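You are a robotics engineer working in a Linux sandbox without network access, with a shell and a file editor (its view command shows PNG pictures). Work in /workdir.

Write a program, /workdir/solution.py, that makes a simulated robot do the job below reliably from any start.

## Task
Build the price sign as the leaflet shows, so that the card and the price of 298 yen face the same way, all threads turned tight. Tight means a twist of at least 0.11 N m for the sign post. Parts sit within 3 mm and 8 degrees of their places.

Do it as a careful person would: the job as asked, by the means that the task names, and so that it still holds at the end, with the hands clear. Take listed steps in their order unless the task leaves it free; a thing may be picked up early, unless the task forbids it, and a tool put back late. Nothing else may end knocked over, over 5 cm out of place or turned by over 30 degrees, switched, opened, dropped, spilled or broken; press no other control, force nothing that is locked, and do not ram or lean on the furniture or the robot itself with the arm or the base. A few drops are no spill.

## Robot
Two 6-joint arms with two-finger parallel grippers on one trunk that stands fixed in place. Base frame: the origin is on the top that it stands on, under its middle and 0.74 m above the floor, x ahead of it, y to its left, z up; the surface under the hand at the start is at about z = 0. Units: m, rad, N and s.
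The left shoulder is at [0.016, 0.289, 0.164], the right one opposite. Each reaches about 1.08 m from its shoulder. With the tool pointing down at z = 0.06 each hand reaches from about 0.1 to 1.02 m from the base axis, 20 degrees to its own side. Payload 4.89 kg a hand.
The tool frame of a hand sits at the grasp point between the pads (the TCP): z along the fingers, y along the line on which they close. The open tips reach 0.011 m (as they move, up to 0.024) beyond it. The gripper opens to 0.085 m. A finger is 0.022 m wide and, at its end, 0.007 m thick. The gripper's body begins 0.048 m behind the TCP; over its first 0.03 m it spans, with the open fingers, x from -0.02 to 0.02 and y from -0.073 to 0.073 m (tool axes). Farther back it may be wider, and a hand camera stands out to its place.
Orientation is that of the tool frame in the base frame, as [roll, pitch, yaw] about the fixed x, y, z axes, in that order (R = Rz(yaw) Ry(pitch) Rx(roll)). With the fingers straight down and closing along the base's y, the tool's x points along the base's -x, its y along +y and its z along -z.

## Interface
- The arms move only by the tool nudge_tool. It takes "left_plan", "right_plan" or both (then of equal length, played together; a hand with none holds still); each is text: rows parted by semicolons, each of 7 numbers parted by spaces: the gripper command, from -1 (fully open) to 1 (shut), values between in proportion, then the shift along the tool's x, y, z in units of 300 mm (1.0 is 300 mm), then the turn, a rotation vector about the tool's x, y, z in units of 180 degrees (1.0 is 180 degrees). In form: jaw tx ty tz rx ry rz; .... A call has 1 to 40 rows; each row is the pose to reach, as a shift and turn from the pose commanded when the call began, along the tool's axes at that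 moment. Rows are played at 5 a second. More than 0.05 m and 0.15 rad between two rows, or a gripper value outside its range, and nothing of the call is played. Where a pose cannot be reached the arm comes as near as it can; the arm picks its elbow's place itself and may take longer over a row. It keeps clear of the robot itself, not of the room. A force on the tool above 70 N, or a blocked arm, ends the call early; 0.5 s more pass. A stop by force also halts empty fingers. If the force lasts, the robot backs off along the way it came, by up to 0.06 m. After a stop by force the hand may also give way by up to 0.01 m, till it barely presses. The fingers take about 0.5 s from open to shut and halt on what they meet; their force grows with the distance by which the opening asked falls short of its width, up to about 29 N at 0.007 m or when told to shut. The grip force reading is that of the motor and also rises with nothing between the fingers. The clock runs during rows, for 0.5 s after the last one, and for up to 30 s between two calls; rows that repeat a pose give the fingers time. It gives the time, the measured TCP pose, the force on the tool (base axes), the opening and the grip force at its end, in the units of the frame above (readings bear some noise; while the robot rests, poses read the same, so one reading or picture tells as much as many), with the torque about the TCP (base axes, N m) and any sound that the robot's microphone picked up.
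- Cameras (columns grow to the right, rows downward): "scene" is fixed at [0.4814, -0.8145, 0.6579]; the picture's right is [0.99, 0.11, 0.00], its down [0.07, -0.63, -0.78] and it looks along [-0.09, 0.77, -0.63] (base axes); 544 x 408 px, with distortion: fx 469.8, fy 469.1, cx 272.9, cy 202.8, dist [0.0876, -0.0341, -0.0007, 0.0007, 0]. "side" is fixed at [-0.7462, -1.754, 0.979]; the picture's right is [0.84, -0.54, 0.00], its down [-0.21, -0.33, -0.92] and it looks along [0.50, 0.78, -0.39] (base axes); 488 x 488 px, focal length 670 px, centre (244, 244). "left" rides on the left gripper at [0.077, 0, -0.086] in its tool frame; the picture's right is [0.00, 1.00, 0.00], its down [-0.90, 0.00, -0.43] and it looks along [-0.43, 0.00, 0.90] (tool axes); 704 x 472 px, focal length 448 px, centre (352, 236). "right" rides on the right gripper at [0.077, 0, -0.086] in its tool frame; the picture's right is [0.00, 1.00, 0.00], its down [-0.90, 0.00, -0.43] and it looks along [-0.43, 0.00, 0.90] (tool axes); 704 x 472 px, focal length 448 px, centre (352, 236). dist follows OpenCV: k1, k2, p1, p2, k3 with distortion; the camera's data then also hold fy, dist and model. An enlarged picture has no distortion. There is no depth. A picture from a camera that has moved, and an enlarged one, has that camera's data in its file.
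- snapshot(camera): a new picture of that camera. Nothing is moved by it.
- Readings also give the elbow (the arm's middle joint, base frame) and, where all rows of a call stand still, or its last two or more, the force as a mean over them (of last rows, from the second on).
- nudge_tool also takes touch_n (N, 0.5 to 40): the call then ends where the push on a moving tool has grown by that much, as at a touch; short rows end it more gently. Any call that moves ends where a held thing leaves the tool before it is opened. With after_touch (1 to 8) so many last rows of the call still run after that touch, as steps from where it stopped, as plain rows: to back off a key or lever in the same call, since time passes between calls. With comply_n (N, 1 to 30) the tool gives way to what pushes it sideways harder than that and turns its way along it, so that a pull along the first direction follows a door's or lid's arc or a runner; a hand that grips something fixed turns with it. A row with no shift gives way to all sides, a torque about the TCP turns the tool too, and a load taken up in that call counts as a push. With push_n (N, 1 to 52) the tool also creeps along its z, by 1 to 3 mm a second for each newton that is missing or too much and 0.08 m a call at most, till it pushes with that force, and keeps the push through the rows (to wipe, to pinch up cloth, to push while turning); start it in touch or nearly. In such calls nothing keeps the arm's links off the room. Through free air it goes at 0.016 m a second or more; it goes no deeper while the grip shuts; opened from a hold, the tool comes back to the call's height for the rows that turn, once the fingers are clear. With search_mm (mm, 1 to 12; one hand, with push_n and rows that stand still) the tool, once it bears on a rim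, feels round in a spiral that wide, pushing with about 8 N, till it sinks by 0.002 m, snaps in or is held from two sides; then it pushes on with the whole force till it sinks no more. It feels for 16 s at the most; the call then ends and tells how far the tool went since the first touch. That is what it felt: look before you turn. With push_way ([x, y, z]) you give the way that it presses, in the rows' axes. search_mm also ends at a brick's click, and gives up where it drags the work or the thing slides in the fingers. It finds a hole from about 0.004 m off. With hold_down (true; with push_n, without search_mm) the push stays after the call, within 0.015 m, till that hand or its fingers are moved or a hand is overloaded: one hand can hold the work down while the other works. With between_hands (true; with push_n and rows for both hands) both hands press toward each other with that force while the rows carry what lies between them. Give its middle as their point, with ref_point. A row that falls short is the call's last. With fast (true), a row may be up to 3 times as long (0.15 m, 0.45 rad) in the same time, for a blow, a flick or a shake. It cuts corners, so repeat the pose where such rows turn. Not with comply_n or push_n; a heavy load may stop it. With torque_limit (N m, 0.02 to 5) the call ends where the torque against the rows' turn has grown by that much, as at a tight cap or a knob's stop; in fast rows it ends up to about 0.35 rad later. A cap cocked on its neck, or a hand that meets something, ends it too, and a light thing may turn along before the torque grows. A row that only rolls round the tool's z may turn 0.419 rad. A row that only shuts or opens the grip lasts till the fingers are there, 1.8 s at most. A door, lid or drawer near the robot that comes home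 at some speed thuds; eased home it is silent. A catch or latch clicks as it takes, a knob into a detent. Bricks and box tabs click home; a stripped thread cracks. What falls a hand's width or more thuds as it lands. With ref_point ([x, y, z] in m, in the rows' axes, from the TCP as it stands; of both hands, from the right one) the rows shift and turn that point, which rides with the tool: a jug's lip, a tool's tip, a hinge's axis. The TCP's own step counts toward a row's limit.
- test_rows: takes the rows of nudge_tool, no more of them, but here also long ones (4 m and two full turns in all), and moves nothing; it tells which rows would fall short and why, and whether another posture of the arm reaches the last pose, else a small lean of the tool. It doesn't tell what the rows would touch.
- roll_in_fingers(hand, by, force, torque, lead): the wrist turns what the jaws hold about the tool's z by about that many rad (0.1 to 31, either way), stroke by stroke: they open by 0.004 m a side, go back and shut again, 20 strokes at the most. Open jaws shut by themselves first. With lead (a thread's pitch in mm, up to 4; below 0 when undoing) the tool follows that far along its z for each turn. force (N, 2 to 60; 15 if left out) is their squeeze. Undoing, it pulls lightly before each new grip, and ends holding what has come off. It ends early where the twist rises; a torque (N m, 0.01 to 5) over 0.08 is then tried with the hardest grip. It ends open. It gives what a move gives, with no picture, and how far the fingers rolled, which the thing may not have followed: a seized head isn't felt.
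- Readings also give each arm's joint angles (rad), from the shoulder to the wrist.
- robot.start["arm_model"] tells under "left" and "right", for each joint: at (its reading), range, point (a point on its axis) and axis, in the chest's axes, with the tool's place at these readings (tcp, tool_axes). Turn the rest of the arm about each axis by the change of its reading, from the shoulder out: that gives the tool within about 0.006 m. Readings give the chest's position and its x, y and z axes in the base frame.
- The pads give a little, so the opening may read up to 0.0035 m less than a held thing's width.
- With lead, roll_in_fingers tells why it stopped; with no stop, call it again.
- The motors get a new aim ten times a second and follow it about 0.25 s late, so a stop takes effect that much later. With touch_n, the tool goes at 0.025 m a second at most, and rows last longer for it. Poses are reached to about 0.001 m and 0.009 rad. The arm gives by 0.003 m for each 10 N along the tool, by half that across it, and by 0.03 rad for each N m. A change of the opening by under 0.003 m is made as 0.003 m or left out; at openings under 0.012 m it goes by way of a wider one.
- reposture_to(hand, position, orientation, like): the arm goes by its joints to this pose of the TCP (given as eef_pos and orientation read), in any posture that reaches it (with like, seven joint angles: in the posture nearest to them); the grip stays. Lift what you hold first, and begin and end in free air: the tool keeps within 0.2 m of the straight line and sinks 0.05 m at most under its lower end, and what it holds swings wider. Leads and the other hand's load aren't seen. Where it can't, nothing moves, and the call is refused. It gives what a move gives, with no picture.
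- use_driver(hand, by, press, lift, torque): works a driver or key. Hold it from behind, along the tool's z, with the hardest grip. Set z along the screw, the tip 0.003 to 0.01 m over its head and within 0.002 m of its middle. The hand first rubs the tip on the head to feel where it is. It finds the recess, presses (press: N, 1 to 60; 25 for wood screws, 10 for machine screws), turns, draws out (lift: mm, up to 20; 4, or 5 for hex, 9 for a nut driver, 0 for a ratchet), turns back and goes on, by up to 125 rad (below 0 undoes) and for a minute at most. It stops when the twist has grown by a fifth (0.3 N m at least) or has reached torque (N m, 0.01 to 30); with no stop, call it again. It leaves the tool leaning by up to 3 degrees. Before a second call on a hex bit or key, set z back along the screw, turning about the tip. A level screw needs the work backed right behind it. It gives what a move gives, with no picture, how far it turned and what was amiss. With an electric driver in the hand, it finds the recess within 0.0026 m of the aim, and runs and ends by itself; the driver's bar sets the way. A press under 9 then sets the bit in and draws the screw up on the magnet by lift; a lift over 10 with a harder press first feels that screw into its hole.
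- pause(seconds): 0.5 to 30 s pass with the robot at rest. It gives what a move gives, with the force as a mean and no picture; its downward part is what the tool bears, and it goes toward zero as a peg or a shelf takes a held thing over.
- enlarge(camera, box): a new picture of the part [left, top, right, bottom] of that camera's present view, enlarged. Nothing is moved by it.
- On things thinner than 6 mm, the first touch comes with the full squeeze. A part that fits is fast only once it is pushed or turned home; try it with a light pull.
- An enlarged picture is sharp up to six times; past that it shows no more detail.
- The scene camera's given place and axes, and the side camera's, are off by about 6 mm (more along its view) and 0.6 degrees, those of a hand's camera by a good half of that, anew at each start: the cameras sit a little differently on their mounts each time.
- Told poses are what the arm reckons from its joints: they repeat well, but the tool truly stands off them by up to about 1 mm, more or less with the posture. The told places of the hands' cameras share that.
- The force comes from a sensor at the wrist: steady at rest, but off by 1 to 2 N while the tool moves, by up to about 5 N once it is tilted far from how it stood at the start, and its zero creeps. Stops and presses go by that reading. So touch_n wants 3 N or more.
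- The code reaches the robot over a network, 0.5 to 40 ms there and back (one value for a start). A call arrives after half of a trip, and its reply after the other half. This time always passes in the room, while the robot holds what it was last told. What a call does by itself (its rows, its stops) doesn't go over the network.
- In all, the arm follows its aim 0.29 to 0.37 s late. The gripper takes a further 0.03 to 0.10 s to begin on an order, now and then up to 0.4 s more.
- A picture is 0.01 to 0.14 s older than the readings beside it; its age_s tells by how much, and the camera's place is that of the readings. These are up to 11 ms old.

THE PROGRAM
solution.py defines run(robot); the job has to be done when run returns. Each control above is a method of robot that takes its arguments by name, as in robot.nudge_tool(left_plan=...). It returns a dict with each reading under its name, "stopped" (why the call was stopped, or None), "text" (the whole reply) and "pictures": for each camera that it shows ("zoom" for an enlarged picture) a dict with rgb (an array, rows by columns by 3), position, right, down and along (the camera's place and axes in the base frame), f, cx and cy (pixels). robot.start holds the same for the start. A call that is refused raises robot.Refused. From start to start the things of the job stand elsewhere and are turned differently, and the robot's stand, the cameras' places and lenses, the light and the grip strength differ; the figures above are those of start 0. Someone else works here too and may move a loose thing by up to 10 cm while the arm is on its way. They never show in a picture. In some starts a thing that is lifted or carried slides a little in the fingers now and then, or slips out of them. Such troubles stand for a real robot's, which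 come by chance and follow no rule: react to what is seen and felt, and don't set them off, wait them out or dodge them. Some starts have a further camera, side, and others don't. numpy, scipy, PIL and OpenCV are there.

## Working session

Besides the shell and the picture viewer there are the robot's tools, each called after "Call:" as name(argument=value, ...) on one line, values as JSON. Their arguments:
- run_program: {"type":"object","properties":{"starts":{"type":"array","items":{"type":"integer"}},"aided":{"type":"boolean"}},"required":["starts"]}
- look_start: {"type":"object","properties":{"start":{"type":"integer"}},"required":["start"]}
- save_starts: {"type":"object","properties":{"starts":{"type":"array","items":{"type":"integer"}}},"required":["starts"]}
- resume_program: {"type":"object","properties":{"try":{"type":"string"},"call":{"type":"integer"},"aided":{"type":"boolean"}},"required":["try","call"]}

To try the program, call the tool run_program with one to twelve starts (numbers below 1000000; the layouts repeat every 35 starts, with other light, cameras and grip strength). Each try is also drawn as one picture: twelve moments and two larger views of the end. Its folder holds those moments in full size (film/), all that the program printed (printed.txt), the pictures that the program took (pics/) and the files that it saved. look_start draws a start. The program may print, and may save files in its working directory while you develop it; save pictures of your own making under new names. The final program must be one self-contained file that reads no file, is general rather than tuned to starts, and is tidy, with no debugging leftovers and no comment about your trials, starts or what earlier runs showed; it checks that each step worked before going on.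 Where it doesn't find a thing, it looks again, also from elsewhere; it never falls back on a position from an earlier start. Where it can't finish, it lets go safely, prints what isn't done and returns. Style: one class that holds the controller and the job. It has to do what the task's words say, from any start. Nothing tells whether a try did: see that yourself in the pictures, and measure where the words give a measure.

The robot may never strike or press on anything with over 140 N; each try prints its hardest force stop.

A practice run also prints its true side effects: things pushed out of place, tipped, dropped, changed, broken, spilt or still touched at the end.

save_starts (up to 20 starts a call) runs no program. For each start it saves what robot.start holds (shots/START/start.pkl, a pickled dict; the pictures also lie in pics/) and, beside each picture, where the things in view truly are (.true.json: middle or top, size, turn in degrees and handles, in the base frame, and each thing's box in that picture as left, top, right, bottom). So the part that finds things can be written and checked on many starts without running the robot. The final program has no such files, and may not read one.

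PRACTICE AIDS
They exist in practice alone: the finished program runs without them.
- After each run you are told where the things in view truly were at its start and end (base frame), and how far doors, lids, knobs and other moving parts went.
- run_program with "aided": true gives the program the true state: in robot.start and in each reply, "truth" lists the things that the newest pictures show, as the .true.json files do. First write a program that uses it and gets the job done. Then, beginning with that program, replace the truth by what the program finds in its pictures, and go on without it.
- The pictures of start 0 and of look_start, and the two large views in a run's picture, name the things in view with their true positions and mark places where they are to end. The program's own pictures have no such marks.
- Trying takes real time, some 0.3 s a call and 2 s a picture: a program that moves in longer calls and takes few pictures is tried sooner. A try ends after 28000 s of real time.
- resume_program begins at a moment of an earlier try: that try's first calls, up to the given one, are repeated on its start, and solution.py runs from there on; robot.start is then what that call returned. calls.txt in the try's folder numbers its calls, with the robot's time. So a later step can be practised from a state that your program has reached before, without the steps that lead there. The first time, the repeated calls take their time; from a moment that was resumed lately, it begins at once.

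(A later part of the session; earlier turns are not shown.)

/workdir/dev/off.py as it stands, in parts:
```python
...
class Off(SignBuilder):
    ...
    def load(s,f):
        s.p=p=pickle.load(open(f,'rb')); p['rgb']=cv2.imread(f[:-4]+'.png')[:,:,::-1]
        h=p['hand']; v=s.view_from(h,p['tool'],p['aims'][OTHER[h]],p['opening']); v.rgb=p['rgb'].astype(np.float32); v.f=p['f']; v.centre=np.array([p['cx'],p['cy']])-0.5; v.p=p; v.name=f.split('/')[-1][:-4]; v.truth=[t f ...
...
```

```bash
cd /workdir/dev; cat t31.py; cat dry.py; cat lg2.sh; cat x_card.py x_rails.py | head -70
```

```text
from off import *
class Plan(Run):
    def at(s,n):
        v=super().at(n); s.aim=dict(v.p['aims']); s.jaw=dict.fromkeys(HANDS,0.); s.busy=v.p['busy']; s.misses=[]; s.headroom=0.12
        for t in s.things: t.home=None
        return v
    def opening(s,h): return 0.04
    def target(s,name): st=next(x for x in STEPS if x[0]==name); return Record(holder=s.sign,seat=shift(st[1],0,st[2]),entry=st[3])
def desc(w): return w and '%s w%.0f h%.0f tilt %.0f lean %.0f gap %.3f %s'%(w.hand,w.pinch.width*1e3,w.pinch.frame[2,3]*1e3,np.degrees(np.arccos(-w.grip[2,2].clip(-1,1))),np.degrees(np.arccos(-w.tool[2,2].clip(-1,1))),w.gap,'direct' if w.direct else '')
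if __name__=='__main__':
    r=Plan('026_start16'); r.at(65); p=r.get('tile yen'); T=r.target('tile yen'); print(p.pose[:3,2],p.pose[:3,3])
    ways=list(islice(r.rated_grasps(p,r.pose_of(T)),16)); print(len(r.grasps(p)),len(ways))
    for w in ways[:16:2]:
        with r.supposing(p):
            h=w.hand; r.suppose_parked(h,w.park); r.held[h],r.aim[h]=p,shift(z=0.03)@w.tool; p.grip,p.pinch=w.grip,w.pinch
            spots=list(islice(r.free_spots(h,p,[FALLEN['tile'][0]@turn(z=y) for y in (0,np.pi)]),200)); roomy=[x for x in spots if r.placing(h,p,p,x.seat,[0])[1]>0.008]
            print(desc(w),len(spots),len(roomy),max([r.placing(h,p,p,x.seat,[0])[1] for x in spots[:40]],default=0))
"""Kinematic dry run of the planner on the saved layouts."""
import sys,time,pickle,os; sys.path[:0]=['/workdir/dev']
from lib import *
import lib
from truth import things
FOOT=pickle.load(open('/workdir/dev/foot.pkl','rb'))
class Dry(SignBuilder):
    def __init__(s,st):
        s.st=st; s.reading=pickle.load(open(f'/workdir/shots/{st}/start.pkl','rb'))
        s.aim={h:SignBuilder.tool(s,h) for h in HANDS}; s.tool=lambda h:s.aim[h]
        super().__init__(Record(start=s.reading,Refused=KeyError)); s.t=0; s.notes=[]; lib.print=lambda m:"is built" in m or s.notes.append("!"+m); s.swing=0
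    def opening(s,h): return s.held[h].pinch.width if s.held[h] else (1-s.jaw[h])/2*FULL_OPENING
    def play(s,h,poses,**o):
        s.t+=len(poses)*0.2+0.6; s.aim[h]=poses[-1]
        if s.held[h]: s.held[h].pose=s.aim[h]@s.held[h].grip
    def lower(s,h,goal,f): s.play(h,[shift(z=0.004*(s.held[h].kind=='post' and abs(goal[2,3]-0.01)<1e-4))@goal@inverse(s.held[h].grip)]); return 0
    def picture(s,h,window=None): return s.view_from(h,s.aim[h],s.aim[OTHER[h]],0.085)
    def look_at_part(s,*a): return True
    confirm=straighten=read=check_seat=run_down=seek=look_at_part
    def on_card(s,view,goal,*a): return goal
    def look_at_load(s,v,h):
        p=s.held[h]
        if s.swing and p.kind in RAILS and not hasattr(p,'swung'): P=shift(z=0.016); p.grip=p.grip@P@turn(y=s.swing)@inverse(P); p.swung=1; p.pose=s.aim[h]@p.grip
        return p.kind not in (*RAILS,'card')
    def locate_with_load(s,v,h,f,r): return Record(share=1.0*(f[2]==0),pose=h.pose)
    def find_load(s,*a): s.sided=True; return Record(share=0)
    def second_look(s,h,*a):
        s.sided=False; super().second_look(h,*a)
        if not s.sided: s.notes.append('noside '+s.held[h].name)
    def mean_twist(s,*a): s.tw=getattr(s,'tw',0)+0.3; return s.tw
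    def sleeve_grip(s,post):
        h,b,tool=super().sleeve_grip(post); g=min(s.work_gap(h,s.about(post,-a)@tool,0.045,s.park_pose(OTHER[h],b),post) for a in (0,0.3,0.6))
        if g<0.003: s.notes.append('sleeve %.3f'%g)
        return h,b,tool
    def survey(s):
        for h in HANDS: s.aim[h]=s.park_pose(h,-0.9)
        L=[t for t in map(true_thing,things(s.st)) if t]; T={t.name:t for t in L}
        s.sign=s.add('foot',FOOT.get(s.st,flat(0.33,0.03,0,-np.pi/2))); s.headroom=0.12
        rack=s.add('tile rack',T['tile 8'].pose@shift(z=-0.006)); cr=s.add('card rack',T['card'].pose@shift(z=-0.006))
        posts=[t for t in L if t.kind=='post']; d=posts[1].pose[:2,3]-posts[0].pose[:2,3]
        pb=s.add('peg block',flat(*(posts[0].pose[:2,3]+d/2),0,np.arctan2(d[1],d[0])))
        for t in L:
            if t.kind in ('post','tube','cap','flag','leaflet',*RAILS): s.add(t.kind,t.pose,pb if t.kind=='post' else None,0.014)
        for x,m in zip(RACK_SLOTS,["yen","5","8","2","9"]): s.add('tile',rack.pose@shift(x,0,0.006),rack,0.014).name='tile '+m
        s.add('card',cr.pose@shift(z=0.006),cr,0.014)
    def why(s,w,part):
        g=part.pose@inverse(w.grip); h=w.hand; o=w.pinch.opening; out=[]
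        for nm,t in (('at',g),('up',shift(z=0.03)@g),('off',s.stand_off(g))):
            a=s.arm_shape(h,t); gr=s.hand_shape(t,o); sp=np.vstack([gr,a.far]); ot=s.park_pose(OTHER[h],w.park); b=s.arm_shape(OTHER[h],ot); mv=np.vstack([a.near[9:],a.middle,a.far,gr]); H=sp[:,2]-sp[:,3]
            out+=[(s.gap_between(sp,a.near)-0.033,nm+'-self'),(s.gap_between(gr[-3:],a.middle)-0.01,nm+'-cam'),(s.gap_between(mv,TRUNK)-0.01,nm+'-trunk'),(s.gap_between(mv,np.vstack([b.near,b.middle,b.far]))-0.05,nm+'-other'),(H[FINGER_BEADS:].min()-0.008,nm+'-table')]
            out+=[((s.distance_to(x,sp[:,:3])-sp[:,3]).min()-0.003-0.012*(x.kind=='leaflet'),nm+'-'+x.name) for x in s.things if x is not part]
        return min(out)[1]
    def choose_grasp(s,part,goal,stops,tries,least):
        w=super().choose_grasp(part,goal,stops,tries,least)
        if tries<4 or not w: return w
        tl=np.degrees(np.arccos(-w.grip[2,2].clip(-1,1)))
        if not w.direct or w.gap<0.001 or w.park<-2: s.notes.append('%s:%s%.0f%s%s'%(part.name,w.hand[0]+'B'*(w.park<-2),tl,'' if w.direct else ' ASIDE',' gap %.3f %s'%(w.gap,s.why(w,part)) if w.gap<0.001 else ''))
        return w
if __name__=='__main__':
  for st in map(int,sys.argv[2:]):
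    d=Dry(st); t0=time.time(); d.swing=float(sys.argv[1])
    try: d.build(); r='ok'
    except Trouble as e: r='FAIL '+str(e)
    n=[x for i,x in enumerate(d.notes) if x not in d.notes[:i]]
    print(st,r,'cpu %.0f'%(time.time()-t0),'; '.join(n),flush=True)
#!/bin/bash
for d in /workdir/runs/$1*; do echo "== $(basename $d)"; grep -E "TROUBLE|FAIL|DONE|SOUGHT|NOTSEEN|ASIDE|force on|${2:-zzzz}" $d/log.txt | cut -d' ' -f2- | sed -E 's/; looking again//; s/; the commanded.*//; s/\[[^]]*\] ->/->/; s/the (left|right) arm did not get there/NGT/;s/\(stopped in row [0-9]+ \([a-z]* hand\)://; s/true-est/te/; s/^c[0-9]+ //; s/ on None//; s/TROUBLE/!/' | cut -c1-${W:-115} | uniq | head -${N:-30}; done
class Finished(Exception): pass
class Cards(Logged):
    left = 0; first = 7
    def put(self, hand, place):
        if place.holder is not self.sign: return super().put(hand, place)
        self.log('RECOVERED', self.err(self.held[hand].kind, self.held[hand].pose))
        if not self.left:
            self.set_aside(hand, None); raise Finished
        self.left -= 1; self.armed = True
        return super().put(hand, place)
    def state(self, tag):
        self.log('  ' + tag, ' '.join('%s %s F%s o%.1f' % (h[0], mm(self.tool(h)[:3, 3]), self.force(h).round(0).tolist(), self.opening(h) * 1000) for h in HANDS))
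    def scoop(self, card):
        self.log('SCOOP', card.pose[:3, 3].round(3), card.pose[2, :3].round(2), 'read', card.is_read)
        hand = self.tagged('scoop', super().scoop, card); self.state('scooped'); self.picture(hand); self.log('  held', self.err('card', card.pose)); return hand
    def carry_plan(self, card):
        t = time.process_time()
        try: out = super().carry_plan(card)
        finally: self.log('  carryplan %.0fs' % (time.process_time() - t))
        return out
    def lay_on_rack(self, card):
        self.log('LAY'); inner = self.robot.r; outer = self
        def nudge(**k):
            both = 'left_plan' in k and 'right_plan' in k
            if both: outer.state('before')
            out = inner.nudge_tool(**k); outer.robot.n += 1
            if both:
                outer.reading = out; outer.state('after'); outer.log('  text', str(out['stopped'])[:200])
                s = inner.snapshot(camera='scene'); outer.robot.truth = s.get('truth') or []
                cv2.imwrite('lay%03d.png' % outer.n, s['pictures']['scene']['rgb'][:, :, ::-1].astype(np.uint8)); t = outer.true('card', card.pose); t and outer.log('  true card', t.centre.round(3), t.tilt)
            return out
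        self.robot.nudge_tool = nudge
        try: self.tagged('lay', super().lay_on_rack, card)
        finally: del self.robot.nudge_tool
        self.log('  laid', moved(card.pose, [0, 0, 0.045]).round(3))
    def build(self):
        self.survey(); self.todo = []; self.left = 2
        try: self.mount(*STEPS[-2])
        except Finished: pass
        except self.mishaps as m: self.log('TROUBLE gave up', m); self.free_hands()
        for hand in HANDS: self.park(hand)
Logged = Cards
class Finished(Exception): pass
class Rails(Logged):
    left = 0
    def put(self, hand, place):
        if place.holder is not self.sign: return super().put(hand, place)
        self.log('RECOVERED', self.err(self.held[hand].kind, self.held[hand].pose))
        if not self.left:
            self.set_aside(hand, None); raise Finished
        self.left -= 1; self.armed = True
        return super().put(hand, place)
    def build(self):
        self.survey(); self.todo = []
        for step in STEPS:
            if step[0] in RAILS:
                self.left = 3
                try: self.mount(*step)
                except Finished: pass
                except self.mishaps as m: self.log('TROUBLE gave up', m); self.free_hands()
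        for hand in HANDS: self.park(hand)
Logged = Rails
```

```bash
cd /workdir; sed -n '48,52p;160,260p' runs/040_start356/calls.txt | awk '{printf "%s:%s:%s ", $1, $2, substr($4,1,5)} END {print ""}'; cat runs/040_start356/printed.txt; cat runs/0*/log.txt | grep -h rundown | sed 's/.*\] //' | sed 's/[0-9.]\+/N/g' | sort | uniq -c; cd dev; python3 -c "
import pickle,numpy as np,collections
o=pickle.load(open('r0.pk','rb'))+pickle.load(open('r1.pk','rb'))
g=collections.defaultdict(list)
for k,t,th,s,c,off in o: g[k,t,th].append((s,c,off))
for key,v in sorted(g.items()):
    v=np.array(v); print(key,len(v),'share',np.percentile(v[:,0],[0,10,50,100]).round(2),'count',np.percentile(v[:,1],[0,50,100]))
"; cat ../runs/0[23]*/log.txt ../runs/041*/log.txt | grep -h "SEAT \(tube\|card\|flag\)" | python3 -c "
import sys,re,collections,numpy as np
g=collections.defaultdict(list)
for l in sys.stdin:
    k=l.split('SEAT ')[1].split()[0]; s=re.findall(r'(\d\.\d\d)/(\d+)',l)
    if s: g[k].append(max(float(a) for a,b in s))
for k,v in g.items(): print(k,len(v),np.percentile(v,[0,5,20,50]).round(2))"
```

```text
48:125.3:roll_ 49:126.5:nudge 50:128.3:nudge 51:128.3:snaps 52:133.7:nudge 160:271.4:snaps 161:273.2:nudge 162:275.2:nudge 163:276.2:nudge 164:278.4:nudge 165:317.2:roll_ 166:357.9:roll_ 167:359.1:nudge 168:360.9:nudge 169:360.9:snaps 170:365.5:nudge 171:367.3:nudge 172:367.3:snaps 173:369.8:nudge 174:370.8:pause 175:371.9:pause 176:372.9:pause 177:373.9:pause 178:374.9:pause 179:376.1:nudge 180:377.3:nudge 181:378.3:pause 182:379.5:nudge 183:380.5:pause 184:381.7:nudge 185:382.7:pause 186:383.9:nudge 187:384.9:pause 188:386.1:nudge 189:387.1:pause 190:388.3:nudge 191:389.3:pause 192:390.5:nudge 193:391.6:pause 194:392.8:nudge 195:393.8:pause 196:395.6:nudge 197:397.6:nudge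 198:406.5:nudge 199:407.3:nudge 200:408.3:nudge 201:414.8:nudge 202:415.8:nudge 203:415.8:snaps 204:417.9:nudge 205:417.9:snaps 206:420.6:nudge 207:421.8:nudge 208:423.6:nudge 209:427.7:nudge 210:427.7:snaps 211:431.9:nudge 212:440.6:nudge 213:445.0:nudge 214:446.2:nudge 215:446.2:snaps 216:458.9:nudge 217:460.9:nudge 218:460.9:snaps 219:464.2:nudge 220:467.7:nudge 221:468.9:nudge 222:470.7:nudge 223:472.7:nudge 224:479.1:nudge 225:485.2:nudge 226:485.2:snaps 227:501.3:nudge 228:501.4:snaps 229:525.6:nudge 230:525.6:snaps 231:555.7:nudge 232:555.8:enlar 233:559.3:nudge 234:559.3:snaps 235:561.4:nudge 236:561.4:snaps 237:564.1:nudge 238:565.3:nudge 239:567.1:nudge 240:570.4:nudge 241:570.4:snaps 242:574.7:nudge 243:582.7:nudge 244:582.7:snaps 245:592.4:nudge 246:593.4:nudge 247:595.4:nudge 248:596.4:nudge 249:598.2:nudge 250:610.8:nudge 251:614.3:nudge 252:615.5:nudge 253:617.3:nudge 254:617.3:snaps 255:625.1:nudge 256:626.1:nudge 257:629.5:nudge 258:629.5:snaps 259:631.7:nudge 260:631.7:snaps 
black rail: the left arm did not get there (out of reach)
tube: the tube did not stay in its place
The sign is built.
    142 the twist at the wrist rose to the torque asked for
('cap', 'car', True) 14 share [0.81 0.92 1.   1.  ] count [32. 33. 33.]
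('cap', 'red', False) 34 share [0.   0.   0.   0.19] count [48. 48. 48.]
('red rail', 'car', True) 7 share [0.78 0.81 0.84 1.  ] count [105. 109. 112.]
('red rail', 'red', False) 17 share [0.   0.   0.   0.08] count [123. 124. 124.]
('tile', 'bla', False) 88 share [0.  0.  0.  0.3] count [48. 66. 66.]
('tile', 'car', True) 28 share [0.7  0.76 0.94 1.  ] count [27. 41. 45.]
('tile', 'red', True) 68 share [0.64 0.92 1.   1.  ] count [33. 41. 45.]
('tube', 'bla', False) 44 share [0.13 0.15 0.23 0.46] count [39. 44. 45.]
('tube', 'car', True) 14 share [0. 0. 0. 1.] count [0. 0. 2.]
('tube', 'red', True) 34 share [0.89 0.92 1.   1.  ] count [44. 44. 45.]
tube 96 [0.64 0.74 0.88 0.95]
card 32 [0.26 0.37 0.82 0.96]
flag 30 [0.25 0.3  0.43 0.7 ]
```

```bash
cd /workdir; ls runs/042_start356 runs/040_start356 | head -30; cat runs/042_start356/printed.txt | cut -c1-700; cat solution.py | head -30; ls runs/040_start356/pics | sed -n '20,45p' | tr '\n' ' '
```

```text
runs/040_start356:
calls.txt
film
film.png
pics
printed.txt
solution.py

runs/042_start356:
a.png
b0.png
b1.png
b2.png
calls.txt
film
film.png
pics
printed.txt
solution.py
start clock 125.3 L [0.3578 0.2206 0.1877] R [ 0.3205 -0.7487  0.4199] stopped the grip shut on nothing
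    ['fingers rolled: 2.793', 'strokes: 2', 'stopped: the grip shut on nothing']
    [('sign post', [0.358, 0.22, 0.089], 0, -4.0), ('sign post', [0.446, -0.207, 0.088], 0, 114.0), ('sign foot', [0.367, 0.115, 0.011], 0, -85.0)]
roll clock 127.5 L [0.3578 0.2207 0.1877] R [ 0.3205 -0.7487  0.4199] stopped the jaws are shut, and hold nothing
    ['fingers rolled: 0.0', 'strokes: 0', 'stopped: the jaws are shut, and hold nothing']
    [('sign post', [0.358, 0.22, 0.089], 0, -4.0), ('sign post', [0.446, -0.207, 0.088], 0, 114.0), ('sign foot', [0.367, 0.115, 0.011], 0, -85.0)]
roll clock 129.6 L [0.3578 0.2207 0.1877] R [ 0.3205 -0.7487  0.4199] stopped the jaws are shut, and hold nothing
    ['fingers rolled: 0.0', 'strokes: 0', 'stopped: the jaws are shut, and hold nothing']
    [('sign post', [0.358, 0.22, 0.089], 0, -4.0), ('sign post', [0.446, -0.207, 0.088], 0, 114.0), ('sign foot', [0.367, 0.115, 0.011], 0, -85.0)]
roll clock 131.7 L [0.3578 0.2207 0.1877] R [ 0.3205 -0.7487  0.4199] stopped the jaws are shut, and hold nothing
    ['fingers rolled: 0.0', 'strokes: 0', 'stopped: the jaws are shut, and hold nothing']
    [('sign post', [0.358, 0.22, 0.089], 0, -4.0), ('sign post', [0.446, -0.207, 0.088], 0, 114.0), ('sign foot', [0.367, 0.115, 0.011], 0, -85.0)]
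import numpy as np, cv2
def run(robot):
    def show(tag, r):
        t = r['text']; i = t.find('chest axes')
        print(tag, 'clock', r['clock'], 'L', np.round(r['left_eef_pos'], 4), 'R', np.round(r['right_eef_pos'], 4), 'stopped', r['stopped'])
        print('   ', [l for l in t.split('\n') if not l.startswith(('left_', 'right_', 'chest', 'clock'))][:6])
    def look(tag):
        s = robot.snapshot(camera=hand)
        cv2.imwrite(tag + '.png', s['pictures'][hand]['rgb'][:, :, ::-1].astype(np.uint8))
        print('   ', [(t['name'], np.round(t['centre'], 4).tolist(), t['tilt'], t['yaw']) for t in s.get('truth', []) if t['name'] in ('sign post', 'sign foot')])
    r = robot.start
    hand = 'left' if r['left_eef_pos'][2] < r['right_eef_pos'][2] else 'right'
    show('start', r); look('a')
    for k in range(3):
        show('roll', robot.roll_in_fingers(hand=hand, by=12.0, force=20, torque=0.09, lead=1.25)); look('b%d' % k)
012_zoom.png 015_right.json 015_right.png 017_right.json 017_right.png 021_left.json 021_left.png 022_zoom.json 022_zoom.png 023_zoom.json 023_zoom.png 026_left.json 026_left.png 027_zoom.json 027_zoom.png 028_zoom.json 028_zoom.png 030_left.json 030_left.png 032_left.json 032_left.png 037_zoom.json 037_zoom.png 039_zoom.json 039_zoom.png 042_left.json 
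```

```bash
cd /workdir; sed -n '48,160p' runs/040_start356/calls.txt | awk '{printf "%s ", substr($4,1,1)} END {print ""}'; sed -n '48,160p' runs/040_start356/calls.txt | grep -n snaps | tr '\n' ' '; cat runs/0[234]*/log.txt | grep -h "  tight" | sed 's/.*tight//' | awk '{print $(NF-3), $(NF-2), $(NF-1), $NF}' | sort -k4 -n | head -8; cat dev/x_diag.py dev/mkstate.py dev/x_state.py
```

```text
r n n s n n s n p p p p p n n p n p n p n p n p n p n p n p n p n p n p n p n p n p n p n p n p n p n n n n s n p p p p p n n p n p n p n p n p n p n p n p n p n p n p n p n p n p n p n p n p n p n n n s n s n n n n s n s n s 
4:51 128.3 s snapshot 7:54 135.5 s snapshot 55:102 194.8 s snapshot 102:149 251.9 s snapshot 104:151 254.0 s snapshot 109:156 264.2 s snapshot 111:158 267.6 s snapshot 113:160 271.4 s snapshot 0.15 0.07 0.04 -0.00
0.25 -0.22 0.02 0.08
0.12 -0.18 0.09 0.12
0.08 0.14 0.23 0.15
0.10 0.10 0.27 0.17
0.15 0.12 0.20 0.17
0.04 -0.03 0.16 0.21
0.14 0.14 0.22 0.21
class Diag(Resumed):
    def build(self):
        self.restore(); card = self.the('card'); card.is_read = True; self.place(card, self.upended(card)); self.todo = []; self.left = 0
        try: self.mount(*STEPS[-2])
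        except Finished: pass
        for hand in HANDS: self.park(hand)
Logged = Diag
import sys,glob,pickle,base64,re
out={}
for a in sys.argv[1:]:
    run,n=a.split(':'); p=pickle.load(open(glob.glob('/workdir/runs/%s/v%03d_*.pkl'%(run,int(n)))[0],'rb'))
    t=[int(l.split()[0]) for l in open('/workdir/runs/%s/log.txt'%run) if l.split()[2]=='v'+n][0]
    calls=[l.split() for l in open('/workdir/runs/%s/calls.txt'%run)]
    c=min((c for c in calls if c[-1] in('snapshot','enlarge')),key=lambda c:abs(float(c[1])-t)); print(a,'call',c)
    out[float(c[1])]=base64.b64encode(pickle.dumps({k:p[k] for k in ('mounts','greys','things','busy')})).decode()
open('x_blob.py','w').write('STATES = %r\n'%out)
import base64
class Resumed(Logged):
    def restore(self):
        p = pickle.loads(base64.b64decode(STATES[min(STATES, key=lambda t: abs(t - self.reading['clock']))])); self.mounts, self.greys = p['mounts'], p['greys']
        self.things = [Record(**t) for t in p['things']]
        for t in self.things:
            t.pinch = Record(**t.pinch) if getattr(t, 'pinch', None) else None
            t.holder = next((x for x in self.things if x.name == t.holder), None) if t.holder else None
            t.home = None
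        self.sign, self.headroom, self.busy = self.things[0], 0.12, p['busy']; self.rng = np.random.default_rng(1)
        self.the('card').home = Record(holder=self.the('card rack'), seat=shift(z=0.006), entry=0.014)
        self.jaw = {h: float(np.clip(1 - 2 * self.opening(h) / FULL_OPENING, -1, 1)) for h in HANDS}
    def spy(self, what, hand):
        r = self.robot.r; s = r.snapshot(camera=hand); self.k = getattr(self, 'k', 0) + 1
        cv2.imwrite('s%02d.png' % self.k, s['pictures'][hand]['rgb'][:, :, ::-1].astype(np.uint8))
        self.robot.truth = s.get('truth') or []; t = self.true('card', self.the('card').pose); tool = self.tool(hand); o = self.opening(hand)
        tips = moved(tool, [(0, y, self.tip_reach(o)) for y in (-o / 2, o / 2)])
        self.log('  SPY', self.k, what, 'tips', mm(tips), 'F', self.force(hand).round(0), t and mm(t.centre), t and t.tilt)
```

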